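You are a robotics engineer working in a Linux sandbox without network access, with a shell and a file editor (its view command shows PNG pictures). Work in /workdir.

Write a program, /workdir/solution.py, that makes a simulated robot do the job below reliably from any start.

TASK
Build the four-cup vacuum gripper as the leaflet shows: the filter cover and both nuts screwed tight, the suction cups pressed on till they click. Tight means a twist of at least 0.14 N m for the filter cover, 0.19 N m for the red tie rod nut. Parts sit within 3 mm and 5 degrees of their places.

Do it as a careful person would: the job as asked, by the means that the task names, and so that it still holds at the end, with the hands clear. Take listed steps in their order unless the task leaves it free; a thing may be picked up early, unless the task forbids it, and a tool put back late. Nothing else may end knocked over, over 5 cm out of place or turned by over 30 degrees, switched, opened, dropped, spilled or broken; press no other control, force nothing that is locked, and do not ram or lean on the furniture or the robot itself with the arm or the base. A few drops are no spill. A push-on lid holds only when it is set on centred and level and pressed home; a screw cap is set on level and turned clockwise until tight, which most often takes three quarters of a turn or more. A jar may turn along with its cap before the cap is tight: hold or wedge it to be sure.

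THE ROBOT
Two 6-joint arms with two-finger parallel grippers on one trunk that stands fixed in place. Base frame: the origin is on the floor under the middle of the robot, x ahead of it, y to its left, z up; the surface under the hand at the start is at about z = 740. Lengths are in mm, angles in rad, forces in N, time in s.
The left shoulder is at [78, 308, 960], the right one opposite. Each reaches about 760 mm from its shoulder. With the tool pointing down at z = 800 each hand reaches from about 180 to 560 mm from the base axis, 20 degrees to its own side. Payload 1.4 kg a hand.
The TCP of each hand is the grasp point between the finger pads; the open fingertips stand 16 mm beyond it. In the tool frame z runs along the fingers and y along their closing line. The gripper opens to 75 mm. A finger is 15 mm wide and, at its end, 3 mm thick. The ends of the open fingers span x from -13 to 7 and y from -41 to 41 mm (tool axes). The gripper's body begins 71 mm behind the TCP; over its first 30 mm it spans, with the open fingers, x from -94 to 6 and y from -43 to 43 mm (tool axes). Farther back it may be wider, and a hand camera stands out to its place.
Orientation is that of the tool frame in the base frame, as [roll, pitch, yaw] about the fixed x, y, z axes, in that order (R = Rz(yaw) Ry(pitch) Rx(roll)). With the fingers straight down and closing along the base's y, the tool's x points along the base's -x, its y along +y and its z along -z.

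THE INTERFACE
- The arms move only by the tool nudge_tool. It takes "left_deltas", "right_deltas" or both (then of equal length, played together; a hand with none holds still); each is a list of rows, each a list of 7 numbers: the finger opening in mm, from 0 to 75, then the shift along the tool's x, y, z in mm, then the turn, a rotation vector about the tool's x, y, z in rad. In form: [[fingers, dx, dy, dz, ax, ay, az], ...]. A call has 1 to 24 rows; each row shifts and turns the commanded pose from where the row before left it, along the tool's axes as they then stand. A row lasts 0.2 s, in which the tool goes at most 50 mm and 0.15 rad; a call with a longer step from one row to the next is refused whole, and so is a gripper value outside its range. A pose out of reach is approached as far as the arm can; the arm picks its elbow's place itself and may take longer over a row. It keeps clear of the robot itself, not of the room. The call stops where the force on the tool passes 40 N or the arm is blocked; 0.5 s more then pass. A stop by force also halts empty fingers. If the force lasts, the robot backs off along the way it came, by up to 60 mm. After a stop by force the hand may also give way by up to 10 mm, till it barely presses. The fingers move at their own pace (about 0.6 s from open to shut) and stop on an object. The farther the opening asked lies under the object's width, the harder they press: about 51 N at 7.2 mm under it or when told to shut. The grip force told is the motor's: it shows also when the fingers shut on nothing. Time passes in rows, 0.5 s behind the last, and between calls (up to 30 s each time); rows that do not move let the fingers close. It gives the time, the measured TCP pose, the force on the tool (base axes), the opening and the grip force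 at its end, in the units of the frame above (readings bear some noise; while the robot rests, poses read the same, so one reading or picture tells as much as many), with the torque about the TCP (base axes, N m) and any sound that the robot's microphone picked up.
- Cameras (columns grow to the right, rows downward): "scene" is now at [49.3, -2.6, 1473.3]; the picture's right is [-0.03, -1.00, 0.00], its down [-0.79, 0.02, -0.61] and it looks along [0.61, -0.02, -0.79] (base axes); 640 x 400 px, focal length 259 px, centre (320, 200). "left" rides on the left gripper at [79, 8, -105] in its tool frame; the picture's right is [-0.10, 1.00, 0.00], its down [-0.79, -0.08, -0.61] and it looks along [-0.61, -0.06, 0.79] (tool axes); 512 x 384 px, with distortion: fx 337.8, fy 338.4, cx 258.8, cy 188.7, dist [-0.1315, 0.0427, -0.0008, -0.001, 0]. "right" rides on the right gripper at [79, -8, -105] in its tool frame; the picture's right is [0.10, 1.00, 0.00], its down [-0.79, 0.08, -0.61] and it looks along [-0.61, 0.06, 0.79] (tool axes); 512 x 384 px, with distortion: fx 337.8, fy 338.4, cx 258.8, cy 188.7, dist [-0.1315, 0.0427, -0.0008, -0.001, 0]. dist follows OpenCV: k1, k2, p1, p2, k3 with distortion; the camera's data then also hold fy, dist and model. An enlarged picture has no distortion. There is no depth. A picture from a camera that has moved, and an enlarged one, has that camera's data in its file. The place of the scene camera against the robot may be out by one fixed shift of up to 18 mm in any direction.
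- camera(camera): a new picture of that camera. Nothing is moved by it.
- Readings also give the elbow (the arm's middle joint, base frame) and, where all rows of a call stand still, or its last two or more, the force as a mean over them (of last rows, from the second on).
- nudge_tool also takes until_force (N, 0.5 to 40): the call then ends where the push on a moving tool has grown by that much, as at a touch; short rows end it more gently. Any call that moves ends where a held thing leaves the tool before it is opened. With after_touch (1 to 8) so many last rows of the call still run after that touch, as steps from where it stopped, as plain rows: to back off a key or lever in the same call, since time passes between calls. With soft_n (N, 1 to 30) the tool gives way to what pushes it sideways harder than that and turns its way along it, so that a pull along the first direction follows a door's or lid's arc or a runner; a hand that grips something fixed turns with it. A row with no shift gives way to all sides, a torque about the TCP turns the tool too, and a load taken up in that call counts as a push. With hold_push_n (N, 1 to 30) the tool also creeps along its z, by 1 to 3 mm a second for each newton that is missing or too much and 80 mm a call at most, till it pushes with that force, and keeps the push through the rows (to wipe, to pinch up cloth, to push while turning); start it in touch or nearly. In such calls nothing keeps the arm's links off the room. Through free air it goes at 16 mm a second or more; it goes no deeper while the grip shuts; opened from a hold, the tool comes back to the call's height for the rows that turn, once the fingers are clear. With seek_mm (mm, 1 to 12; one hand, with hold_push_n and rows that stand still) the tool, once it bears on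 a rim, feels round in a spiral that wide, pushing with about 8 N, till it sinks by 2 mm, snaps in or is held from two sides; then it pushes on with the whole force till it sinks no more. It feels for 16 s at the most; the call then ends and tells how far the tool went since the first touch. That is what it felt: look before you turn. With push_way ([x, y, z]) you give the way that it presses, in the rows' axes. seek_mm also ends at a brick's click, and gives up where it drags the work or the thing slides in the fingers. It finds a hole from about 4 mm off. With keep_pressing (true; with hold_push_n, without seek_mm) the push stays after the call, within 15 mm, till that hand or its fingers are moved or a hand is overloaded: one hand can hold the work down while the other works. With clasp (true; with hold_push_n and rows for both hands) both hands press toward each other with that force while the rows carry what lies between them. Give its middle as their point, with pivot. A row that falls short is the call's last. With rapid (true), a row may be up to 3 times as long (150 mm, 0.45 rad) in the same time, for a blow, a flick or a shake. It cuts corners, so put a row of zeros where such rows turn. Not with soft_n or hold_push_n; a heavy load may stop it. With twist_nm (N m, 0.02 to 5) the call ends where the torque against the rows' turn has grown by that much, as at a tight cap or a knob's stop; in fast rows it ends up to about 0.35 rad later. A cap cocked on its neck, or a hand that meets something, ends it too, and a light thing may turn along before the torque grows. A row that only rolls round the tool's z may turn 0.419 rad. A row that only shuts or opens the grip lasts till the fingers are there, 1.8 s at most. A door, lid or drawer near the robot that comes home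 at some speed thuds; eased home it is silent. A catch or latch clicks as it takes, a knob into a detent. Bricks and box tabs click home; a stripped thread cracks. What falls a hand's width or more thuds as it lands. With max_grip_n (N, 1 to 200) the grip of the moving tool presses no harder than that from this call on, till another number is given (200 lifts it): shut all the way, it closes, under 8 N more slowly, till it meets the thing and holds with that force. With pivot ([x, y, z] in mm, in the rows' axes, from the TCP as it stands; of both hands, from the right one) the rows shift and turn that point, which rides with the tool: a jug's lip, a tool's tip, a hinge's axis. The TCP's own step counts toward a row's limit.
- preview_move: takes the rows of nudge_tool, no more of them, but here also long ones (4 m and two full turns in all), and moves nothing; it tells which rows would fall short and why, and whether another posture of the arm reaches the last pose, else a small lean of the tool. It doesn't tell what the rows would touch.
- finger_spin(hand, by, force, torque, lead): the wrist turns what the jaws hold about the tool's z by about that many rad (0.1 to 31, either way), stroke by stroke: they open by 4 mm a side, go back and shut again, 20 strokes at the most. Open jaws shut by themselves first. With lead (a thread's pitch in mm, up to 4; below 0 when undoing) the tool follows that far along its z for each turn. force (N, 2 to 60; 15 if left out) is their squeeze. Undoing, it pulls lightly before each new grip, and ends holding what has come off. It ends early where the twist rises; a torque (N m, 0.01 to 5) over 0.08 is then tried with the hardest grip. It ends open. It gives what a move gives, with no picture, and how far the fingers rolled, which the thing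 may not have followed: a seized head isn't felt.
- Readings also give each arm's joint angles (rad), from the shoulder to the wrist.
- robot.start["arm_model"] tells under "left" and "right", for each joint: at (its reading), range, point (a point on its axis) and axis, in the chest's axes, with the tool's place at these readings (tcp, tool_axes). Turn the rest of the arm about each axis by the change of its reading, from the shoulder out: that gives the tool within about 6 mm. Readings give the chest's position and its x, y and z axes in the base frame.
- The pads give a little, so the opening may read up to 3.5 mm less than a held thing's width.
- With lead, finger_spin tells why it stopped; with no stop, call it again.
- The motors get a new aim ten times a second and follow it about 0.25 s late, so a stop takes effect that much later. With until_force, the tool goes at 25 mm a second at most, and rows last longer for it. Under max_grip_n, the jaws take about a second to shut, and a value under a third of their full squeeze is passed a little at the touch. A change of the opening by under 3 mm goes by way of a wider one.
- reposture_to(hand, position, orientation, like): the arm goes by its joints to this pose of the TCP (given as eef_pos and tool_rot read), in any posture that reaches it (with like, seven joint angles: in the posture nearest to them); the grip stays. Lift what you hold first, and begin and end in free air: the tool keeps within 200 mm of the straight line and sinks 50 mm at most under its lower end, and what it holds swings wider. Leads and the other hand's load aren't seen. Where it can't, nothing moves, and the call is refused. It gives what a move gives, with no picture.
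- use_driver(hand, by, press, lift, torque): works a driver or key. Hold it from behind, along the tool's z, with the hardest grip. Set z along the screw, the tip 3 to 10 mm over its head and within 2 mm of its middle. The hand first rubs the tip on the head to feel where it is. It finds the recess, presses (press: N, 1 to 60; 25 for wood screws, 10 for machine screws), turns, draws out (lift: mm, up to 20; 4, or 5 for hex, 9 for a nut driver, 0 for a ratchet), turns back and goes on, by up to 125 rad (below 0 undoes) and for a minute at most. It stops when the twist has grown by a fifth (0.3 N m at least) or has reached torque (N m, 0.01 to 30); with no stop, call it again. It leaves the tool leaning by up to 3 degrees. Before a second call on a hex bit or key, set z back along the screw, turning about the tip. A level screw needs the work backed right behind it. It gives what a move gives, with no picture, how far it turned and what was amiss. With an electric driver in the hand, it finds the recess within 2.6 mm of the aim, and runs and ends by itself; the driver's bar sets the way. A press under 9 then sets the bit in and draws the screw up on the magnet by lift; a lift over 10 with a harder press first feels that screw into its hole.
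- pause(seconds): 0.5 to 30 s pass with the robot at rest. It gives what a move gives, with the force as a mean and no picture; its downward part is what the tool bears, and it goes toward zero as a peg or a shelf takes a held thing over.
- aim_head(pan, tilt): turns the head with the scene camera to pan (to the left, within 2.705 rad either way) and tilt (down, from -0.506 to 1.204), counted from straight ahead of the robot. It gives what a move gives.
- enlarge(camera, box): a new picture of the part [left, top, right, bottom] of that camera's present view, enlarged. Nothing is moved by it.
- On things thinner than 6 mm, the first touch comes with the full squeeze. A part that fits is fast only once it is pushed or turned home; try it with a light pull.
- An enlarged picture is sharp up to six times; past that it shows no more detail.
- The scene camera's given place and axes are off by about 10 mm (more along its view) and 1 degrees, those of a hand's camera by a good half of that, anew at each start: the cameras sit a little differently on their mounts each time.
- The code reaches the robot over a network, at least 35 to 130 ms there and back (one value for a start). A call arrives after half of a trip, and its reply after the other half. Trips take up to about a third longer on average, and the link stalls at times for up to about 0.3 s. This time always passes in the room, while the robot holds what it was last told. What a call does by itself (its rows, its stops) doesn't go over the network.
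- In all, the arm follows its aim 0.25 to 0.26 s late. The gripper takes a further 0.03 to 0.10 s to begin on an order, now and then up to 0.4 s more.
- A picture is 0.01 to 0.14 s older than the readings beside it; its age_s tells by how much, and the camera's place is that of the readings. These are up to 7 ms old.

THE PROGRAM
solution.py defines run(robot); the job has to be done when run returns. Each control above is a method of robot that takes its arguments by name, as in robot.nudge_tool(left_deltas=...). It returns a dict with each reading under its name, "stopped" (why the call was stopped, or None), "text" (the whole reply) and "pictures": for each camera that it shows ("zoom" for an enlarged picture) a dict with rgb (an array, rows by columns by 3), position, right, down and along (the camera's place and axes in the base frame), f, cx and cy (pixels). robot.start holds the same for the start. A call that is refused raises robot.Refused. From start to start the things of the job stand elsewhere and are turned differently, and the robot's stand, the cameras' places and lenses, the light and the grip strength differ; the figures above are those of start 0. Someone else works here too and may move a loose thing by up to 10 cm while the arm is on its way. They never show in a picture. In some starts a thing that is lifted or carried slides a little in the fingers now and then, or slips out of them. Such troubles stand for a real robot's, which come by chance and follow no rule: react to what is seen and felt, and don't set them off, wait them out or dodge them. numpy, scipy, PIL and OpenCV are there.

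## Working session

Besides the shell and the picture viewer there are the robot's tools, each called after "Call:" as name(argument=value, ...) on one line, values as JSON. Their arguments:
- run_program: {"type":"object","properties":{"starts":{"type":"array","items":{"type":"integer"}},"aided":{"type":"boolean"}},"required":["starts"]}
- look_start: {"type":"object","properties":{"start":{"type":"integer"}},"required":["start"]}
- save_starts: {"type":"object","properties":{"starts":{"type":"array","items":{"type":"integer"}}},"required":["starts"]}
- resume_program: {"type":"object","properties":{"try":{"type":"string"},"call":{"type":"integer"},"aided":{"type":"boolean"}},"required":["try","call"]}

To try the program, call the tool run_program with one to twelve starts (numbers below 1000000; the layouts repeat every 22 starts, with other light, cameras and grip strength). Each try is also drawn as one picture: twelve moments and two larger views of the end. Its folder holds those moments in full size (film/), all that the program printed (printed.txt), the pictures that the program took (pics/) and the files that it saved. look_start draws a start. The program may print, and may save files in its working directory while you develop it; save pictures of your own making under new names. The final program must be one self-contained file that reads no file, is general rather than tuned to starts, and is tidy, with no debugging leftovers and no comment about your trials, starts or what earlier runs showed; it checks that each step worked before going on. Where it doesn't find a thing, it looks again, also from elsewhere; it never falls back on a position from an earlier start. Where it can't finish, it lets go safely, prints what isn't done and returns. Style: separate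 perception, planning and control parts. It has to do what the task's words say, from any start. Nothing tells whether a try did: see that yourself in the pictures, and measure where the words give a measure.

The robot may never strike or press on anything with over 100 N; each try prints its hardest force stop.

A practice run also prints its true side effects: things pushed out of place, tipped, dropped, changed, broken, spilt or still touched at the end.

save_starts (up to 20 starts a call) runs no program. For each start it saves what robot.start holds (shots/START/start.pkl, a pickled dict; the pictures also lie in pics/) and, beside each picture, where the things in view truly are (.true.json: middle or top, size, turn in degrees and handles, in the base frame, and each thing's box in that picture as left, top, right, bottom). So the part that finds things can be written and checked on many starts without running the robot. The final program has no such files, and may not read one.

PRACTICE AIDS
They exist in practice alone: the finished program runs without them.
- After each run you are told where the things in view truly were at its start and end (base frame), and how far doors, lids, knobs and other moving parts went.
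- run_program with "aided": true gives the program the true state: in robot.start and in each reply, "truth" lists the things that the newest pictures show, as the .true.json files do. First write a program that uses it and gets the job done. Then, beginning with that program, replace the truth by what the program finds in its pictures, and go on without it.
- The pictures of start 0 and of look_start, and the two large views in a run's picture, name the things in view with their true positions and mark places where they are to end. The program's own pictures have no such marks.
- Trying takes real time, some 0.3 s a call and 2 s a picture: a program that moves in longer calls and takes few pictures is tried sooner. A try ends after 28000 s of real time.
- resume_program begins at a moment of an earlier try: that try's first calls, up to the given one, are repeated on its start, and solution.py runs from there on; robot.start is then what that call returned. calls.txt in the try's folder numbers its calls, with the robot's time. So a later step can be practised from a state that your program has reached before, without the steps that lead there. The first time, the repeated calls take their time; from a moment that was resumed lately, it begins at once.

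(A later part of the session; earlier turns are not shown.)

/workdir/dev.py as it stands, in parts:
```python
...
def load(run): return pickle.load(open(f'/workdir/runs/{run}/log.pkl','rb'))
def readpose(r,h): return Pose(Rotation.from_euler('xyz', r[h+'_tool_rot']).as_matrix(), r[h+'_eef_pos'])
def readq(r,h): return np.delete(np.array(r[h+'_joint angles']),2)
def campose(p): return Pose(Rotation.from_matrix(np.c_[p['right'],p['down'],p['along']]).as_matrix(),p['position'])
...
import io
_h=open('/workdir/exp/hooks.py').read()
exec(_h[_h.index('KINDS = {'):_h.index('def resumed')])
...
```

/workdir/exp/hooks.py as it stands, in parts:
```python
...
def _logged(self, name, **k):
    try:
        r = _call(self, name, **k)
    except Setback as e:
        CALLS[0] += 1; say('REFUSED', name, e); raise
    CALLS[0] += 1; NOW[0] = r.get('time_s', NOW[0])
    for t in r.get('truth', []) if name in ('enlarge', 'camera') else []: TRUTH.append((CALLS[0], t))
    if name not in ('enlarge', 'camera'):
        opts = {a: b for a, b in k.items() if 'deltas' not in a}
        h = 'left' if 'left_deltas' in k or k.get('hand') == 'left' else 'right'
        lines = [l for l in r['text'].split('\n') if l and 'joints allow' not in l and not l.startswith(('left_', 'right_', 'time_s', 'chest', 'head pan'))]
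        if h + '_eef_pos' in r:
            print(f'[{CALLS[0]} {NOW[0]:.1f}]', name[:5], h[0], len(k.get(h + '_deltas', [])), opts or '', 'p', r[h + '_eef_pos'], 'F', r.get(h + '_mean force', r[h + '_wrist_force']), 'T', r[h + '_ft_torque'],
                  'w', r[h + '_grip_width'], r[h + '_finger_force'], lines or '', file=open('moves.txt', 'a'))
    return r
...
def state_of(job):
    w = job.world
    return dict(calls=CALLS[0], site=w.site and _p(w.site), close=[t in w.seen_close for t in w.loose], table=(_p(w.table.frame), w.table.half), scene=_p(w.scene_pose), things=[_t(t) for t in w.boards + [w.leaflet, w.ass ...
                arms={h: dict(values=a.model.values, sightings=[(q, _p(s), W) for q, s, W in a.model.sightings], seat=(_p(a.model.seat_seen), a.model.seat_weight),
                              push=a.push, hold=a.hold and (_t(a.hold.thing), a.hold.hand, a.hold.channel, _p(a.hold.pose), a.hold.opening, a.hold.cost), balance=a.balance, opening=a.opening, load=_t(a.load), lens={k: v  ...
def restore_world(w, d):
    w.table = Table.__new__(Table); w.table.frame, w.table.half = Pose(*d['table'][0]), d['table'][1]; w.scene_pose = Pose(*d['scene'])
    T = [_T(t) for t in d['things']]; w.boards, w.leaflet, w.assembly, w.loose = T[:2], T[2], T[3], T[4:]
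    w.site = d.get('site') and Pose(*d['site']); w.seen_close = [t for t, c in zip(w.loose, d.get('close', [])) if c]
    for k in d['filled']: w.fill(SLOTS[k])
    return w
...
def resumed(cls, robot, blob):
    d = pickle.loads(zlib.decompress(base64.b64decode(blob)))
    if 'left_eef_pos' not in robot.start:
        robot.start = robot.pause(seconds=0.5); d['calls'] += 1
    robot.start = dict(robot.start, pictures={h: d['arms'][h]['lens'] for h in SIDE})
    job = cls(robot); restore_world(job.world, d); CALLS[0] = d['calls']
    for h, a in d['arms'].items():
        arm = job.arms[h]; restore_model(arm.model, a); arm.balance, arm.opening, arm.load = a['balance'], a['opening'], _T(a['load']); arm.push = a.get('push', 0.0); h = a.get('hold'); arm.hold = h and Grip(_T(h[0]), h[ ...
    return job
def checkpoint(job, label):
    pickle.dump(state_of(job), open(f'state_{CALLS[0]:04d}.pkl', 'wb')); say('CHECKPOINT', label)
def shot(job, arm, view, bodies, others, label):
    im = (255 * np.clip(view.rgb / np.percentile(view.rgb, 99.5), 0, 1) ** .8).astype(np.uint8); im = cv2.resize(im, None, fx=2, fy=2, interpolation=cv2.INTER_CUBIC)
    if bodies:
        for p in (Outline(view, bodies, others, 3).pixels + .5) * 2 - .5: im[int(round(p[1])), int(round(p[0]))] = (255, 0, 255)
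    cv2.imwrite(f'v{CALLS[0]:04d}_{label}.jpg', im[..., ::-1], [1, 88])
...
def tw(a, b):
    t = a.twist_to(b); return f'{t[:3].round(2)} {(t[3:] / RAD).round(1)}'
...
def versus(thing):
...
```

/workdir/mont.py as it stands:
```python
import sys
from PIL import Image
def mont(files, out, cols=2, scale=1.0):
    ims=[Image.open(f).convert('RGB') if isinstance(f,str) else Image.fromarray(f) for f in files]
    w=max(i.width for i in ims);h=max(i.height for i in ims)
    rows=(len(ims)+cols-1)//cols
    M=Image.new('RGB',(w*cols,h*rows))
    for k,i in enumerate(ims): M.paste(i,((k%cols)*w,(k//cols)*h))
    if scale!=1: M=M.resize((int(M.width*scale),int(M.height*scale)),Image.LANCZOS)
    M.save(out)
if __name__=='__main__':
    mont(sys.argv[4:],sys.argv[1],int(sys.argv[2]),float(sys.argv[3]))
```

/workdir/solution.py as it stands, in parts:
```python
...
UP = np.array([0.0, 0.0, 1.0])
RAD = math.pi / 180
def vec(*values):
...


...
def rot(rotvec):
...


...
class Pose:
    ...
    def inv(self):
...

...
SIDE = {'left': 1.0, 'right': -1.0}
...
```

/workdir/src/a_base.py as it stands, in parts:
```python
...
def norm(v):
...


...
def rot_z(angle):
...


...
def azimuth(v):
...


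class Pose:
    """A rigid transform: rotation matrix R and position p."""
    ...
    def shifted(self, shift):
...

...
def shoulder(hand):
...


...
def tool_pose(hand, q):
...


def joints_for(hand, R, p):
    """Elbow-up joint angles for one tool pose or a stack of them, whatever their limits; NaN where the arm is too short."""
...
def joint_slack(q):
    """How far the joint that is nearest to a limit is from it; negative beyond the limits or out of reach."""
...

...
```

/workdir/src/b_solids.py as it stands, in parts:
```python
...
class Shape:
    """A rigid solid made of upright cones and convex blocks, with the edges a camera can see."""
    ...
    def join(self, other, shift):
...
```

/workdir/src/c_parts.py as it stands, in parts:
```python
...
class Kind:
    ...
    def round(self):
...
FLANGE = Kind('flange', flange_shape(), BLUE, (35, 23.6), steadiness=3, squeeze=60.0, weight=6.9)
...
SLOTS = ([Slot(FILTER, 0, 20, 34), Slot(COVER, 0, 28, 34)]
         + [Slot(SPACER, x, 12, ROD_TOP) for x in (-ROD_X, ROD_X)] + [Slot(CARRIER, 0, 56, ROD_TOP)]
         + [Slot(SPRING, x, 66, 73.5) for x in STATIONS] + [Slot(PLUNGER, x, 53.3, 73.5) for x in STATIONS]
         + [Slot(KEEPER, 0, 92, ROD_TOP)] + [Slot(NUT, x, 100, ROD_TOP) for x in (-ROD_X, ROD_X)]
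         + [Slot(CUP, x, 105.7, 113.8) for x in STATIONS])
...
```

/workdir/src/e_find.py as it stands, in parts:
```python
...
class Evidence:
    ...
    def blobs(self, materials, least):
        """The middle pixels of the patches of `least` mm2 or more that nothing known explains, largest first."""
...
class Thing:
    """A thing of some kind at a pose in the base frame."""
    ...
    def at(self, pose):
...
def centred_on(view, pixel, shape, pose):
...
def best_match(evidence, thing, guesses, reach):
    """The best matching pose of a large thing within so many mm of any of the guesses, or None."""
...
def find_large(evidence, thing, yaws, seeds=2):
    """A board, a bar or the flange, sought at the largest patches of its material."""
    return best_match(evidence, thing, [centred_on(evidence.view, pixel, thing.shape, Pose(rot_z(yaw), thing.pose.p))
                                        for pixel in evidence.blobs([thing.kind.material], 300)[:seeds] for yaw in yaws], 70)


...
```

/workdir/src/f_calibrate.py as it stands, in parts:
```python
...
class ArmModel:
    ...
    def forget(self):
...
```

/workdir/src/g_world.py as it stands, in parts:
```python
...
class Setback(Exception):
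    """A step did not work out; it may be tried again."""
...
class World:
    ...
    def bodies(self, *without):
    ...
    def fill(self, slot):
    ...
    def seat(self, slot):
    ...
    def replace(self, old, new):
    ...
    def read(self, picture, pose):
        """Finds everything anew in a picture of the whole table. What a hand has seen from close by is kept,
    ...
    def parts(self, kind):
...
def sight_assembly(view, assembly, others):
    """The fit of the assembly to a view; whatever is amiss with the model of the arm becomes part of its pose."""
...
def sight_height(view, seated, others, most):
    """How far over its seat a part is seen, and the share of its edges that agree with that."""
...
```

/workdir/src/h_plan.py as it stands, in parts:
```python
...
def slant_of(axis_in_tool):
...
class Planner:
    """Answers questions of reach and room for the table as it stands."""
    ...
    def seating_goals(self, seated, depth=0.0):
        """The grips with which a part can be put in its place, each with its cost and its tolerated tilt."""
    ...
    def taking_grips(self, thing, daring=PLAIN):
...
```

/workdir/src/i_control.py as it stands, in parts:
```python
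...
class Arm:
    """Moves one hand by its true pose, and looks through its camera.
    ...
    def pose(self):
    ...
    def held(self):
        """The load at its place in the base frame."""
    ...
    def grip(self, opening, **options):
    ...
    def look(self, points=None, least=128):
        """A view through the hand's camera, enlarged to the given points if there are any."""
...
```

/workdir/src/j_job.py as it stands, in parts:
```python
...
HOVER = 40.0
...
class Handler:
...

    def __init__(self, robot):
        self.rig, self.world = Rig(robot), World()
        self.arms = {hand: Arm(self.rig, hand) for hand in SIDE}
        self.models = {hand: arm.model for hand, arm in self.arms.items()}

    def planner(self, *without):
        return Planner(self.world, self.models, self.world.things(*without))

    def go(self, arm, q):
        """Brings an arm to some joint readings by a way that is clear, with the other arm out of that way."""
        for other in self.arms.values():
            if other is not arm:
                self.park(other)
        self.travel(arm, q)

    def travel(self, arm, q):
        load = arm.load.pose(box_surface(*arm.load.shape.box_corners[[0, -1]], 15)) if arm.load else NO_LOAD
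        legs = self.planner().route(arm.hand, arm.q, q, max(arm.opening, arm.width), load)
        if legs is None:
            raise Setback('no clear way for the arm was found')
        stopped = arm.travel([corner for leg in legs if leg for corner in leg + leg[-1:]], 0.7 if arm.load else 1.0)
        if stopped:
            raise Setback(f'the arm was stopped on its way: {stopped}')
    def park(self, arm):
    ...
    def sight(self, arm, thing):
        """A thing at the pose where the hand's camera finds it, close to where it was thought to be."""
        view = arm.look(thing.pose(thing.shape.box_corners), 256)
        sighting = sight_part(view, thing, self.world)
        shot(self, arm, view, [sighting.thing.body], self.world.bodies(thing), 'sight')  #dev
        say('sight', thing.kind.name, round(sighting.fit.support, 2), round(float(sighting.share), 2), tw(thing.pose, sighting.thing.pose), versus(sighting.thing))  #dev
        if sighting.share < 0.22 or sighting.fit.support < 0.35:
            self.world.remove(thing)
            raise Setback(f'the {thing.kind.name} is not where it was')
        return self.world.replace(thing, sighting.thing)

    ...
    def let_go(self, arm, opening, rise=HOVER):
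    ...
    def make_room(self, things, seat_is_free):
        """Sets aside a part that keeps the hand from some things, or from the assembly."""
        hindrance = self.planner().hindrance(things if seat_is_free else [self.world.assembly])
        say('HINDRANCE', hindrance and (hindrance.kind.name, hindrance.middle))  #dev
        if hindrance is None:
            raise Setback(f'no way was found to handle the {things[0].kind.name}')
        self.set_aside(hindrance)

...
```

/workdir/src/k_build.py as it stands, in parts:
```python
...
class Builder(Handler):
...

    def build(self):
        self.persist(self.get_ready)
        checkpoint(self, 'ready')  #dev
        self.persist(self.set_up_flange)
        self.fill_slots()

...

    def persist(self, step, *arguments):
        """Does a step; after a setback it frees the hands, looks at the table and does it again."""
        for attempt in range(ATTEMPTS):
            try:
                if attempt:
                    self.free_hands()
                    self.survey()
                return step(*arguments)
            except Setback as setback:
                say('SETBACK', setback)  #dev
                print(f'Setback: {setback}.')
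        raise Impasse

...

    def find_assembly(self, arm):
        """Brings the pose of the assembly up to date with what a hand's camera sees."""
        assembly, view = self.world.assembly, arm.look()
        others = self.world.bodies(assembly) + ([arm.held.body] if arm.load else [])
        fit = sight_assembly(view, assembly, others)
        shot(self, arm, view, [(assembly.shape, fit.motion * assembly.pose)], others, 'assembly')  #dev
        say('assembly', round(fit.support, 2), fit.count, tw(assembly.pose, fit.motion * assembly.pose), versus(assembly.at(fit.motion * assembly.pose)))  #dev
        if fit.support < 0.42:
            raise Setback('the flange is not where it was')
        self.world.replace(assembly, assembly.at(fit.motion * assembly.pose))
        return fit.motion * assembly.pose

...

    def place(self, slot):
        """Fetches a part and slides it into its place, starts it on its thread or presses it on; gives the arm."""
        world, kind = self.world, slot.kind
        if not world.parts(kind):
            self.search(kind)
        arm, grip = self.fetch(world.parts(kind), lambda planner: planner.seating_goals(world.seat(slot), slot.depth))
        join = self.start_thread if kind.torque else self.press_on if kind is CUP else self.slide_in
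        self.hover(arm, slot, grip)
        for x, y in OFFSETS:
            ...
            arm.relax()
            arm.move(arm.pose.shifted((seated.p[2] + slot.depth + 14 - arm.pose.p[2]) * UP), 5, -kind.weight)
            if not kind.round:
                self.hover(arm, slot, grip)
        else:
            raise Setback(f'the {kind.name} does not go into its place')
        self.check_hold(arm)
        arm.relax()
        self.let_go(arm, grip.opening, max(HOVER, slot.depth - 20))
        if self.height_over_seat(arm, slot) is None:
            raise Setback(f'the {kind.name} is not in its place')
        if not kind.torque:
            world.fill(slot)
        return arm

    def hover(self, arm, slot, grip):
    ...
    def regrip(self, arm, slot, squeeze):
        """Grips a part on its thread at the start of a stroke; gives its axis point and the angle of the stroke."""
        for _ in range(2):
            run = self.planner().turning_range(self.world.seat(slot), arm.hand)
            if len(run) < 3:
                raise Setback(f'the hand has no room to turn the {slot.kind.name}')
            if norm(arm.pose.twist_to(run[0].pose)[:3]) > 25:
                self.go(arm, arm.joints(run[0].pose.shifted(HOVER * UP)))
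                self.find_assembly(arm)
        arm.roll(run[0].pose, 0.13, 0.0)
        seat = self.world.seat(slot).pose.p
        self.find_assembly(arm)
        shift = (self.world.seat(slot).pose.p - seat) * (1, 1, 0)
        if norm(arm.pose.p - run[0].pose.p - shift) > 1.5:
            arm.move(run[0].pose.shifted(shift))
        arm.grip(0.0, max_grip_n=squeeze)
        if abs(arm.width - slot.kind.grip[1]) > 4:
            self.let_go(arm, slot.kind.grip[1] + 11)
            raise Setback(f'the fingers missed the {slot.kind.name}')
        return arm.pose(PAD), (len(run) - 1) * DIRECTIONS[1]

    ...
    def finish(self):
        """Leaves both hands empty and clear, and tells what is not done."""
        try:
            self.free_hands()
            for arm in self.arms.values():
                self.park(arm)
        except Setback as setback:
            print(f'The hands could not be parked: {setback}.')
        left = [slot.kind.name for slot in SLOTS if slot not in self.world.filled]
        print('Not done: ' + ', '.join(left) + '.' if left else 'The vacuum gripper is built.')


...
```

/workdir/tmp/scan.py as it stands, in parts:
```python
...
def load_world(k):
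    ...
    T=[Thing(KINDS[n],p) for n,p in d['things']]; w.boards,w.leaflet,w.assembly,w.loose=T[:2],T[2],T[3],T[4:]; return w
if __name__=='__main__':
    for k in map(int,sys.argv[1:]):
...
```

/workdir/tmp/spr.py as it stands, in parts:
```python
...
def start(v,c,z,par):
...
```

```bash
cd /workdir && wc -l src/*.py && ./py -c "
from dev import *
print(len(SLOTS), Builder)" && sed -n '/^class World/,/def add_round_parts/p' src/g_world.py
```

```text
   186 src/a_base.py
   176 src/b_solids.py
   181 src/c_parts.py
   215 src/d_view.py
   386 src/e_find.py
   116 src/f_calibrate.py
   152 src/g_world.py
   399 src/h_plan.py
   189 src/i_control.py
   243 src/j_job.py
   268 src/k_build.py
  2511 total
20 <class 'dev.Builder'>
class World:
    """What is known of the table: its top, the leaflet, the boards, the assembly and the loose parts."""

    def __init__(self):
        self.table, self.leaflet, self.scene_pose = None, None, None
        self.boards, self.loose, self.filled, self.seen_close, self.site = [], [], [], [], None
        self.assembly, self.carried = Thing(FLANGE, Pose(None, TABLE_Z * UP)), False

    def things(self, *without):
        standing = self.boards + [self.leaflet] + [self.assembly] * (not self.carried) + self.loose
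        return [thing for thing in standing if thing not in without]

    def bodies(self, *without):
        return bodies_of(self.things(*without))

    def wanted(self, kind):
        return sum(slot.kind is kind and slot not in self.filled for slot in SLOTS)

    def fill(self, slot):
        self.filled.append(slot)
        shape = Shape().join(self.assembly.shape, (0, 0, 0)).join(slot.kind.shape, slot.at)
        self.assembly = Thing(FLANGE, self.assembly.pose, shape)

    def seat(self, slot):
        return Thing(slot.kind, self.assembly.pose * Pose(None, slot.at))

    def remove(self, thing):
        self.loose = [other for other in self.loose if other is not thing]
        self.carried = thing is self.assembly

    def add(self, thing):
        if thing.kind is FLANGE:
            self.assembly, self.carried = thing.at(Pose(rot_z(thing.pose.yaw), (*thing.pose.p[:2], TABLE_Z))), False
            return self.assembly
        self.loose.append(thing)
        self.seen_close.append(thing)
        return thing

    def replace(self, old, new):
        self.remove(old)
        return self.add(new)

    def read(self, picture, pose):
        """Finds everything anew in a picture of the whole table. What a hand has seen from close by is kept,
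        and so is what was known before and may only be hidden now."""
        view = View(picture, self.scene_pose or pose)
        view = View(picture, view.pose, table_balance(view, TABLE_POINTS))
        table = self.table or Table(view)
        evidence = Evidence(view, 4, [], table)
        leaflet = self.leaflet or best_match(evidence, Thing(LEAFLET, Pose()), [
            table.frame * Pose(rot_z(yaw * RAD), (450, 0, 0)) for yaw in range(-20, 21, 5)], 120)
        boards = [find_large(evidence, Thing(kind, Pose(None, TABLE_Z * UP)), np.arange(-48, 49, 6) * RAD, 1)
                  for kind in BOARDS]
        if leaflet:
            evidence.paint(leaflet.body)
        assembly = find_large(evidence, self.assembly, np.arange(0, 180, 6) * RAD)
        if None in boards + [assembly, leaflet]:
            raise Setback('the flange, a board or the leaflet is not in view')
        if self.scene_pose is None:
            start = view.pose
            for _ in range(2):
                view.pose = level_camera(view, boards + [assembly])
            foot = view.on_level(View(picture, start).project(leaflet.pose.p), TABLE_Z)
            self.leaflet = refined(view, leaflet.at(Pose(leaflet.pose.R, foot)))
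            self.scene_pose, self.table, self.boards, self.assembly = view.pose, Table(view), boards, assembly
        else:
            self.boards, self.assembly = [refined(view, board) for board in boards], refined(view, assembly)
        former, self.carried = self.loose, False
        self.loose = [thing for thing in former if thing in self.seen_close]
        evidence = Evidence(view, 4, self.bodies(), self.table)
        for kind in (CARRIER, KEEPER):
            bar = self.missing(kind) and find_large(evidence, Thing(kind, Pose(None, (TABLE_Z + 6) * UP)), np.arange(0, 180, 6) * RAD)
            if bar:
                self.loose.append(sight_bar(evidence, bar, self.bodies(), self.boards, 0.5).thing)
                evidence.paint(self.loose[-1].body)
        self.add_round_parts(view, 0.5)
        for thing in former:
            if self.missing(thing.kind) and all(norm(thing.middle - other.middle) > 15 for other in self.loose):
                self.loose.append(thing)
        return view

    def parts(self, kind):
        return [thing for thing in self.loose if thing.kind is kind]

    def missing(self, kind):
        return self.wanted(kind) - len(self.parts(kind))

    def add_round_parts(self, view, height_error):
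```

```bash
cd /workdir && cat > tmp/ed.py <<'EOF'
def sub(f,a,b,n=1):
    s=open(f).read(); assert a in s,(f,a); open(f,'w').write(s.replace(a,b) if n==0 else s.replace(a,b,n))
def cut(f,a,b,new):
    s=open(f).read(); i=s.index(a); j=s.index(b,i) if b else len(s); open(f,'w').write(s[:i]+new+s[j:])
EOF
./py - <<'EOF'
from tmp.ed import *
f='src/g_world.py'
sub(f,"self.boards, self.loose, self.filled, self.seen_close, self.site = [], [], [], [], None","self.boards, self.loose, self.seen_close, self.filled, self.site = [], [], [], {}, None")
cut(f,"    def fill(self, slot):","    def seat(",'''    def fill(self, slot, height=0.0):
        """Enters a part as being in its place, so far over its seat; a height of None takes it out."""
        self.filled = {other: over for other, over in {**self.filled, slot: height}.items() if over is not None}
        shape = Shape().join(FLANGE.shape, (0, 0, 0))
        for other, over in self.filled.items():
            shape.join(other.kind.shape, other.at + over * UP)
        self.assembly = Thing(FLANGE, self.assembly.pose, shape)

''')
sub(f,"find_large(evidence, self.assembly, np.arange(0, 180, 6) * RAD)","find_large(evidence, self.assembly, self.assembly.pose.yaw + np.arange(-90, 90, 6) * RAD)")
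sub('src/e_find.py','''    """A board, a bar or the flange, sought at the largest patches of its material."""
    return best_match(evidence, thing, [centred_on(evidence.view, pixel, thing.shape, Pose(rot_z(yaw), thing.pose.p))
                                        for pixel in evidence.blobs([thing.kind.material], 300)[:seeds] for yaw in yaws], 70)''',
'''    """A board, a bar or the flange, sought at the largest patches of its material and where it was last."""
    guesses = [centred_on(evidence.view, pixel, thing.shape, Pose(rot_z(yaw), thing.pose.p))
               for pixel in evidence.blobs([thing.kind.material], 300)[:seeds] for yaw in yaws]
    return best_match(evidence, thing, guesses + [thing.pose] * bool(thing.pose.p[0]), 70)''')
sub('src/j_job.py',"""            self.world.remove(thing)
            raise Setback(f'the {thing.kind.name} is not where it was')""","""            self.world.forget(thing)
            raise Setback(f'the {thing.kind.name} is not where it was')""")
sub(f,'''    def remove(self, thing):
        self.loose = [other for other in self.loose if other is not thing]
''','''    def forget(self, thing):
        self.loose = [other for other in self.loose if other is not thing]

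    def remove(self, thing):
        self.forget(thing)
''')
f='src/k_build.py'
cut(f,"    def build(self):","    def persist",'''    def __init__(self, robot):
        super().__init__(robot)
        self.to_do = list(SLOTS)

    def build(self):
        self.persist(self.get_ready)
        checkpoint(self, 'ready')  #dev
        self.persist(self.set_up_flange)
        self.fill_slots()

    def fill_slots(self):
        while self.to_do:
            slot = self.to_do[0]
            checkpoint(self, f'before {slot.kind.name} {slot.at[0]}')  #dev
            arm = self.persist(self.place, slot)
            if slot.kind.torque:
                checkpoint(self, f'screw {slot.kind.name} {arm.hand}')  #dev
                self.persist(self.screw, arm, slot)
            self.to_do.remove(slot)
        checkpoint(self, 'end')  #dev

''')
cut(f,"    def find_assembly","    def place(",'''    def find_assembly(self, arm, view=None):
        """Brings the pose of the assembly up to date with what a hand's camera sees."""
        assembly, view = self.world.assembly, view or arm.look()
        others = self.world.bodies(assembly) + ([arm.held.body] if arm.load else [])
        fit = sight_assembly(view, assembly, others)
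        shot(self, arm, view, [(assembly.shape, fit.motion * assembly.pose)], others, 'assembly')  #dev
        say('assembly', round(fit.support, 2), fit.count, tw(assembly.pose, fit.motion * assembly.pose), versus(assembly.at(fit.motion * assembly.pose)))  #dev
        if fit.support < 0.42:
            raise Setback('the flange is not where it was')
        self.world.replace(assembly, assembly.at(fit.motion * assembly.pose))
        return fit.motion * assembly.pose

    def height_over_seat(self, arm, slot):
        """How far over its seat a part that has been let go is seen, or None if it is not there."""
        world, view = self.world, arm.look()
        frame = self.find_assembly(arm, view)
        known = world.filled[slot]
        world.fill(slot, None)
        seated, others = Thing(slot.kind, frame * Pose(None, slot.at)), [(world.assembly.shape, frame)]
        height, support = sight_height(view, seated, others, min(slot.depth, 20) + 3)
        shot(self, arm, view, [(seated.shape, seated.pose.shifted(height * UP))], others, 'verify')  #dev
        say('VERIFY', slot.kind.name, round(height, 1), round(support, 2), versus(seated))  #dev
        world.fill(slot, max(height, 0.0) if slot.kind.torque and support > 0.5 else known)
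        return height if support > 0.0 else None

''')
sub(f,'''        self.let_go(arm, grip.opening, max(HOVER, slot.depth - 20))
        if self.height_over_seat(arm, slot) is None:
            raise Setback(f'the {kind.name} is not in its place')
        if not kind.torque:
            world.fill(slot)
        return arm
''','''        world.fill(slot, max(0.0, arm.pose.p[2] - seated.p[2]) if kind.torque else 0.0)
        self.let_go(arm, grip.opening, max(HOVER, slot.depth - 20))
        self.height_over_seat(arm, slot)
        return arm
''')
sub(f,'''        seat = self.world.seat(slot).pose.p
        self.find_assembly(arm)
''','''        seat = self.world.seat(slot).pose.p
        self.height_over_seat(arm, slot)
''')
sub(f,'''                self.height_over_seat(arm, slot)
                self.world.fill(slot)
''','''                self.height_over_seat(arm, slot)
                self.world.fill(slot)
''')
sub(f,"""        left = [slot.kind.name for slot in SLOTS if slot not in self.world.filled]
""","""        left = [slot.kind.name for slot in self.to_do]
""")
f='exp/hooks.py'
sub(f,"filled=[SLOTS.index(s) for s in w.filled]","filled=[SLOTS.index(s) for s in w.filled], over=list(w.filled.values())")
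sub(f,"for k in d['filled']: w.fill(SLOTS[k])","for k, h in zip(d['filled'], d.get('over', [0.0] * 20)): w.fill(SLOTS[k], h)")
sub(f,"CALLS[0] = d['calls']\n","CALLS[0] = d['calls']; job.to_do = SLOTS[len(job.world.filled):]\n")
EOF
cat > tmp/mock.py <<'EOF'
import dev, sys, time, traceback
from dev import *
from tmp.scan import load_world
G=dev.__dict__; LOG=[]
def desc(g): return f"{g.hand[0]}{g.channel[1] or ''} d{round(azimuth(-g.pose.R[:,0])/RAD)} l{round(slant_of(g.pose.R.T@UP)/RAD)} s{round(g.slant/RAD)} o{g.opening:.0f}"
G.update(say=lambda *a: LOG.append(' '.join(map(str,a))) if a[0] in ('PLAN','SETBACK','HINDRANCE','SITE','BAD') else None, shot=lambda *a:None, checkpoint=lambda *a:None, tw=lambda *a:'', versus=lambda *a:'', first_line=lambda *a:'', desc=desc, overview=lambda *a:None)
say=G['say']
class Fake:
    class Refused(Exception): pass
    def __init__(s):
        s.t=0; s.n=0; s.pose={h:tool_pose(h,vec(0.1,0.3,1.5,1.3,1.57,0.1)) for h in SIDE}; s.start=s.reply(); s.start['pictures']={h:None for h in SIDE}
    def reply(s):
        r=dict(stopped=None,text='')
        for h,p in s.pose.items():
            r.update({h+'_eef_pos':p.p,h+'_tool_rot':Rotation.from_matrix(p.R).as_euler('xyz'),h+'_wrist_force':[0,0,0],h+'_ft_torque':[0,0,0],h+'_joint angles':[0]*7})
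        return r
    def nudge_tool(s,**k):
        h='left' if 'left_deltas' in k else 'right'; rows=k[h+'_deltas']; s.t+=.6+.2*len(rows); s.n+=1; worst=9
        for r in rows:
            if norm(r[1:4])>50 or norm(r[4:])>.15 or not 0<=r[0]<=75: raise s.Refused(str(np.round(r,2)))
            s.pose[h]=s.pose[h]*Pose(rot(r[4:]),r[1:4]); worst=min(worst,joint_slack(joints_for(h,s.pose[h].R,s.pose[h].p)))
        if worst<-0.05: say('BAD','slack',round(worst,2),traceback.extract_stack()[-5].name,traceback.extract_stack()[-6].name)
        return s.reply()
G['giving']=lambda *a: np.zeros(6)
Arm.width=property(lambda a: a.opening if a.opening>0 else a.fake)
Arm.twist=property(lambda a: 0.4)
class Mock(Builder):
    def survey(s):
        for arm in s.arms.values(): s.park(arm)
        s.world.carried=False
    def get_ready(s): s.survey()
    def search(s,kind):
        say('BAD','search',kind.name); s.world.loose.append(Thing(kind,Pose(None,(685,-268,740))))
    def sight(s,arm,thing): s.rig.robot.n+=7; return s.world.replace(thing,thing.at(thing.pose))
    def take(s,thing,grip): s.arms[grip.hand].fake=grip.place[1]; return super().take(thing,grip)
    def inspect(s,arm): s.rig.robot.n+=7
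    def find_assembly(s,arm,view=None): s.rig.robot.n+=7; return s.world.assembly.pose
    def height_over_seat(s,arm,slot): s.rig.robot.n+=7; return 0.0
def mock(k,verbose=False):
    LOG.clear(); t0=time.time(); r=Fake(); b=Mock(r); b.world=load_world(k); G['print']=lambda *a:None
    try: b.build()
    except Impasse: pass
    except Exception: LOG.append('BAD '+traceback.format_exc()[-700:])
    b.finish()
    short=[l for l in LOG if not l.startswith('PLAN')]; plans=[l for l in LOG if l.startswith('PLAN')]
    print(k,'left',len(b.to_do),'sim',round(r.t),'cpu',round(time.time()-t0),'legs',len(plans),'maxcost',max(float(l.split()[-2]) for l in plans) if plans else None,'|',' | '.join(LOG if verbose else dict.fromkeys(short)).replace('| PLAN','\n   PLAN'),flush=True)
    return b
if __name__=='__main__':
    for k in sys.argv[1:]:
        if k!='-v': mock(int(k),'-v' in sys.argv)
EOF
timeout 500 ./py tmp/mock.py -v 5
```

```text
5 left 0 sim 902 cpu 13 legs 24 maxcost 2.1 | SITE [410.  50. 740.] 90 [] 
   PLAN flange [446.75  -7.18 796.  ] l d-89 l12 s12 o41 > l d-90 l12 s12 o41 0.0 final 
   PLAN filter element [306.99  51.62 753.02] l d0 l0 s0 o33 > l d15 l0 s0 o33 0.0 final 
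   PLAN filter cover [339.19 107.25 751.78] l d-135 l0 s0 o48 > l d30 l0 s0 o48 1.0 final 
   PLAN spacer [281.5  -22.36 761.99] r d0 l-6 s-6 o39 > r d150 l-6 s-6 o39 0.4 final 
   PLAN spacer [582.74  78.95 762.01] l d0 l30 s30 o39 > l d0 l30 s30 o39 1.3 final 
   PLAN carrier bar [453.54 382.83 765.95] l d-5 l6 s6 o49 > l d-90 l6 s6 o49 0.3 final 
   PLAN spring [ 548.62 -397.94  757.99] r d0 l12 s12 o34 > r d60 l12 s12 o34 0.2 final 
   PLAN spring [ 519.65 -546.93  750.  ] r d-30 l18 s18 o34 > r d75 l18 s18 o34 0.5 final 
   PLAN spring [ 241.59 -418.75  750.  ] r d30 l0 s0 o34 > r d-60 l0 s0 o34 0.0 final 
   PLAN spring [ 674.03 -348.51  750.01] r d0 l36 s36 o34 > r d105 l36 s36 o34 1.4 stop 
   PLAN spring [260. -65. 750.] l d-120 l0 s0 o34 > l d60 l0 s0 o34 0.0 final 
   PLAN plunger [ 380.47 -446.66  778.23] r d45 l12 s12 o29 > r d45 l12 s12 o29 0.3 final 
   PLAN plunger [ 458.97 -338.33  778.22] r d75 l-12 s-12 o29 > r d165 l-12 s-12 o29 0.6 final 
   PLAN plunger [ 652.27 -482.75  770.24] r d-15 l36 s36 o29 > r d0 l36 s36 o29 1.9 final 
   PLAN plunger [ 608.55 -108.87  770.23] r d0 l36 s36 o23 > r d60 l36 s36 o29 2.1 final 
   PLAN keeper bar [363.08 274.49 752.09] l d5 l6 s6 o45 > l d-90 l6 s6 o45 0.3 final 
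   PLAN nut [ 411.48 -169.34  755.48] r d0 l0 s0 o42 > r d0 l0 s0 o42 0.8 final 
   PLAN nut [ 292.12 -281.04  763.49] r d0 l0 s0 o42 > r d45 l0 s0 o42 1.4 stop 
   PLAN nut [265.  -70.  755.5] l d-120 l0 s0 o42 > l d45 l0 s0 o42 0.4 final 
   PLAN suction cup [ 343.08 -123.22  752.46] l d-60 l12 s12 o49 > l d-60 l12 s12 o49 0.3 final 
   PLAN suction cup [ 574.87 -533.94  752.48] r d0 l24 s24 o49 > r d60 l24 s24 o49 0.8 final 
   PLAN suction cup [ 466.98 -170.89  752.49] r d-75 l-6 s-6 o49 > r d-75 l-6 s-6 o49 0.2 final 
   PLAN suction cup [ 327.68 -416.67  760.48] r d0 l0 s0 o49 > r d45 l0 s0 o49 1.1 stop 
   PLAN suction cup [260.  -80.  752.5] l d-120 l6 s6 o49 > l d-60 l6 s6 o49 0.1 final
```

```bash
cd /workdir && (./py tmp/scan.py 0 1 2 3 4 5 6 7 8 9 > tmp/o1.txt 2>&1; ./py tmp/mock.py 0 1 2 3 4 5 6 7 8 9 > tmp/o3.txt 2>&1) & cd /workdir; (./py tmp/scan.py 10 11 12 13 14 15 16 17 18 19 > tmp/o2.txt 2>&1; ./py tmp/mock.py 10 11 12 13 14 15 16 17 18 19 > tmp/o5.txt 2>&1); wait; cat tmp/o1.txt tmp/o2.txt | sed 's/front.*leaflet \[[^]]*\]//'; cat tmp/o3.txt tmp/o5.txt
```

```text
0 8s  6 [] [('suction cup', 'lying')]
1 9s  0 [] []
2 7s  -1 [] [('plunger', 'lying'), ('spring', 'lying')]
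3 6s  -1 [] []
4 8s  -2 [] [('nut', 'inv')]
5 6s  3 [] []
6 7s  9 [] [('spring', 'lying')]
7 7s  -6 [] []
8 7s  -1 [] [('spring', 'lying')]
9 7s  -3 [('spring', 1)] [('suction cup', 'lying')]
10 9s  -6 [] []
11 6s  -1 [] []
12 7s  16 [] []
13 5s  6 [] [('suction cup', 'inv')]
14 7s  0 [] []
15 7s  1 [] []
16 8s  -9 [] [('plunger', 'lying'), ('plunger', 'lying'), ('spring', 'lying')]
17 7s  -3 [] [('suction cup', 'lying')]
18 7s  -1 [] [('suction cup', 'lying'), ('nut', 'lying')]
19 8s  -6 [] [('spring', 'lying')]
0 left 0 sim 979 cpu 14 legs 27 maxcost 4.1 | SITE [300.  20. 740.] 90 ['filter cover', 'spring']
1 left 12 sim 389 cpu 10 legs 12 maxcost 1.8 | SITE [380. 120. 740.] 80 ['spacer', 'spacer'] | HINDRANCE ('nut', array([ 724.06, -167.07,  755.54])) | HINDRANCE None | SETBACK no way was found to handle the spring
2 left 0 sim 997 cpu 15 legs 29 maxcost 3.4 | SITE [350.  30. 740.] 60 ['filter cover']
3 left 0 sim 956 cpu 12 legs 26 maxcost 2.1 | SITE [350. -20. 740.] 70 ['nut', 'spring']
4 left 5 sim 755 cpu 14 legs 23 maxcost 2.7 | SITE [380.  20. 740.] 90 ['suction cup', 'spacer', 'spring'] | HINDRANCE None | SETBACK no way was found to handle the nut
5 left 0 sim 925 cpu 14 legs 25 maxcost 2.1 | SITE [410.  50. 740.] 90 []
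6 left 0 sim 937 cpu 11 legs 26 maxcost 2.3 | SITE [410. 140. 740.] 70 ['plunger']
7 left 0 sim 1013 cpu 12 legs 27 maxcost 2.0 | SITE [340. 130. 740.] 70 []
8 left 0 sim 1026 cpu 13 legs 28 maxcost 3.5 | SITE [320.  60. 740.] 80 ['suction cup', 'suction cup'] | SETBACK a pose is out of reach | BAD search spring
9 left 7 sim 580 cpu 8 legs 18 maxcost 2.1 | SITE [350.  60. 740.] 70 ['filter cover', 'nut'] | BAD search spring | HINDRANCE None | SETBACK no way was found to handle the keeper bar
10 left 0 sim 920 cpu 11 legs 25 maxcost 1.4 | SITE [380. 140. 740.] 100 ['nut']
11 left 0 sim 984 cpu 13 legs 27 maxcost 2.1 | SITE [320. 110. 740.] 80 ['suction cup']
12 left 0 sim 1052 cpu 14 legs 28 maxcost 2.3 | SITE [360. 120. 740.] 70 []
13 left 1 sim 864 cpu 16 legs 23 maxcost 2.3 | SITE [310.  70. 740.] 70 ['spacer'] | HINDRANCE None | SETBACK no way was found to handle the suction cup
14 left 7 sim 528 cpu 8 legs 16 maxcost 2.6 | SITE [380. -90. 740.] 120 ['suction cup'] | HINDRANCE None | SETBACK no way was found to handle the keeper bar
15 left 12 sim 426 cpu 11 legs 13 maxcost 1.9 | SITE [400.  90. 740.] 60 ['suction cup', 'filter cover', 'spacer'] | HINDRANCE None | SETBACK no way was found to handle the spring
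16 left 10 sim 615 cpu 13 legs 20 maxcost 1.9 | SITE [410. 140. 740.] 80 [] | SETBACK no clear way for the arm was found
17 left 0 sim 928 cpu 10 legs 24 maxcost 3.0 | SITE [380. -20. 740.] 110 ['spacer']
18 left 0 sim 974 cpu 12 legs 26 maxcost 3.1 | SITE [370. 100. 740.] 90 ['filter cover']
19 left 0 sim 993 cpu 11 legs 27 maxcost 3.4 | SITE [330.  80. 740.] 60 ['nut', 'spring']
```

```bash
cd /workdir && cat > tmp/why.py <<'EOF'
from tmp.mock import *
import tmp.mock as M
def state_at_failure(k):
    r=Fake(); b=Mock(r); b.world=load_world(k); G['print']=lambda *a:None; G['ATTEMPTS']=1; LOG.clear()
    try: b.build()
    except Impasse: pass
    return b
if __name__=='__main__':
  for k in map(int,sys.argv[1:]):
    b=state_at_failure(k); w=b.world; slot=b.to_do[0]; print('==',k,slot.kind.name,LOG[-3:])
    for t in w.parts(slot.kind):
        r=min((norm((t.middle-shoulder(h))[:2]),h) for h in SIDE)
        P=b.planner(t); A=Planner(w,b.models,[]); B=Planner(w,b.models,w.boards+[w.leaflet])
        print(t.middle,'r',round(r[0]),'axis',t.pose.axis,'yaw',round(t.pose.yaw/RAD),'grips plain/askew',len(P.taking_grips(t)),len(P.taking_grips(t,ASKEW)),'boards only',len(B.taking_grips(t,ASKEW)),'alone',[desc(g) for g in A.taking_grips(t,ASKEW)][:14],'goals',len(P.seating_goals(w.seat(slot),slot.depth)))
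        print('   boards',[(bd.pose.p[:2].round(),round(bd.pose.yaw/RAD)) for bd in w.boards], 'rel', (w.boards[1].pose.inv()(t.middle)).round())
EOF
./py tmp/why.py 1 15 4 13 9 14 8 16
```

```text
== 1 spring ['PLAN nut [ 724.06 -167.07  755.54] r d15 l48 s48 o42 > r d75 l48 s48 o42 1.8 final', 'HINDRANCE None', 'SETBACK no way was found to handle the spring']
[ 768.51 -224.7   749.99] r 712 axis [ 0. -0.  1.] yaw 0 grips plain/askew 0 0 boards only 0 alone [] goals 185
   boards [(array([579., 341.]), -5), (array([ 513., -253.]), -1)] rel [255.  33.  10.]
== 15 spring ['PLAN spring [365. 245. 750.] l d15 l0 s0 o34 > l d-135 l0 s0 o34 0.0 final', 'HINDRANCE None', 'SETBACK no way was found to handle the spring']
[ 760.26 -284.79  749.98] r 700 axis [ 0. -0.  1.] yaw 0 grips plain/askew 0 0 boards only 0 alone ['r d0 l51 s51 o34', 'r d0 l54 s54 o34', 'r d5 l54 s54 o34', 'r d10 l54 s54 o34', 'r d15 l54 s54 o34', 'r d20 l54 s54 o34', 'r d-15 l54 s54 o34', 'r d-10 l54 s54 o34', 'r d-5 l54 s54 o34'] goals 171
   boards [(array([535., 394.]), -1), (array([ 513., -267.]), -1)] rel [247. -14.  10.]
== 4 nut ['PLAN nut [435.  485.  755.5] l d0 l0 s0 o42 > l d30 l0 s0 o42 0.4 final', 'HINDRANCE None', 'SETBACK no way was found to handle the nut']
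[ 736.23 -420.38  755.48] r 687 axis [-0. -0. -1.] yaw -180 grips plain/askew 0 0 boards only 0 alone [] goals 1
   boards [(array([480., 253.]), 0), (array([ 516., -360.]), 0)] rel [220. -61.  15.]
== 13 suction cup ['PLAN suction cup [ 623.8  -270.94  752.47] r d15 l30 s30 o49 > r d45 l30 s30 o49 1.3 final', 'HINDRANCE None', 'SETBACK no way was found to handle the suction cup']
[ 261.34 -212.45  752.49] r 220 axis [-0. -0. -1.] yaw 180 grips plain/askew 170 1061 boards only 1182 alone ['l d40 l-39 s141 o44', 'l d40 l-36 s144 o44', 'l d40 l-33 s147 o44', 'l d40 l-30 s150 o44', 'l d40 l-27 s153 o44', 'l d40 l-24 s156 o44', 'l d40 l-21 s159 o44', 'l d40 l-18 s162 o44', 'l d40 l-15 s165 o44', 'l d45 l-39 s141 o44', 'l d45 l-36 s144 o44', 'l d45 l-33 s147 o44', 'l d45 l-30 s150 o44', 'l d45 l-27 s153 o44'] goals 301
   boards [(array([424., 309.]), 1), (array([ 451., -308.]), 1)] rel [-188.   98.   12.]
== 9 keeper bar ['PLAN plunger [ 397.17 -250.06  778.23] r d60 l0 s0 o29 > r d135 l0 s0 o29 0.0 final', 'HINDRANCE None', 'SETBACK no way was found to handle the keeper bar']
[648.26 269.5  744.07] r 589 axis [-0. -0.  1.] yaw 91 grips plain/askew 0 8 boards only 8 alone ['l-80 d-119 l-30 s-30 o61', 'l-80 d-119 l-27 s-27 o61', 'l-80 d-119 l-24 s-24 o61', 'l-80 d-119 l-21 s-21 o61', 'l-80 d-60 l48 s48 o61', 'l-80 d-60 l51 s51 o61', 'l-60 d-119 l-30 s-30 o61', 'l-60 d-119 l-27 s-27 o61', 'l-60 d-119 l-24 s-24 o61', 'l-60 d-119 l-21 s-21 o61', 'l-60 d-60 l45 s45 o61', 'l-60 d-60 l48 s48 o61', 'l-60 d-60 l51 s51 o61', 'l-40 d-119 l-30 s-30 o61'] goals 86
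   boards [(array([479., 344.]), 0), (array([ 484., -245.]), -1)] rel [154. 518.   4.]
== 14 keeper bar ['PLAN plunger [ 640.03 -449.41  770.23] r d-15 l30 s30 o29 > r d30 l30 s30 o29 1.5 final', 'HINDRANCE None', 'SETBACK no way was found to handle the keeper bar']
[660.71  91.96 747.79] r 636 axis [0.27 0.02 0.96] yaw 93 grips plain/askew 0 0 boards only 0 alone [] goals 96
   boards [(array([504., 293.]), -1), (array([ 499., -319.]), -1)] rel [158. 412.   8.]
== 8 spring ['PLAN spring [430.  45. 750.] l d0 l6 s6 o34 > l d-120 l6 s6 o34 0.1 final', 'PLAN spring [ 288.15 -149.7   748.65] r d3 l6 s94 o34 > r d60 l12 s102 o34 3.5 stop', 'SETBACK a pose is out of reach']
== 16 plunger ['PLAN plunger [295.   225.   770.25] l d0 l0 s0 o29 > l d-120 l0 s0 o29 0.0 final', 'PLAN plunger [ 264.54 -402.66  770.21] r d0 l-12 s-12 o29 > r d165 l-12 s-12 o29 0.7 final', 'SETBACK no clear way for the arm was found']
[294.18 -25.34 749.75] r 361 axis [-0.4   0.9   0.16] yaw 114 grips plain/askew 34 393 boards only 424 alone ['l d-96 l-21 s-100 o52', 'l d-96 l-18 s-97 o52', 'l d-96 l-15 s-94 o52', 'l d-96 l-12 s-91 o52', 'l d-96 l-9 s-88 o52', 'l d-96 l-6 s-85 o52', 'l d-96 l-3 s-82 o52', 'l d-96 l0 s-79 o52', 'l d-96 l3 s-76 o52', 'l d-96 l6 s-73 o52', 'l d-96 l9 s-70 o52', 'l d-96 l12 s-67 o52', 'l d-96 l15 s-64 o52', 'l d-96 l18 s-61 o52'] goals 270
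   boards [(array([461., 385.]), -13), (array([ 423., -252.]), -1)] rel [-132.  225.   10.]
[370.7  -91.35 749.79] r 374 axis [0.01 1.   0.03] yaw 89 grips plain/askew 13 319 boards only 468 alone ['l d59 l-30 s58 o52', 'l d59 l-27 s61 o52', 'l d59 l-24 s64 o52', 'l d59 l-21 s67 o52', 'l d59 l-18 s70 o52', 'l d59 l-15 s73 o52', 'l d59 l-12 s76 o52', 'l d59 l-9 s79 o52', 'l d59 l-6 s82 o52', 'l d59 l-3 s85 o52', 'l d59 l0 s88 o52', 'l d59 l3 s91 o52', 'l d59 l6 s94 o52', 'l d59 l9 s97 o52'] goals 270
   boards [(array([461., 385.]), -13), (array([ 423., -252.]), -1)] rel [-54. 160.  10.]
```

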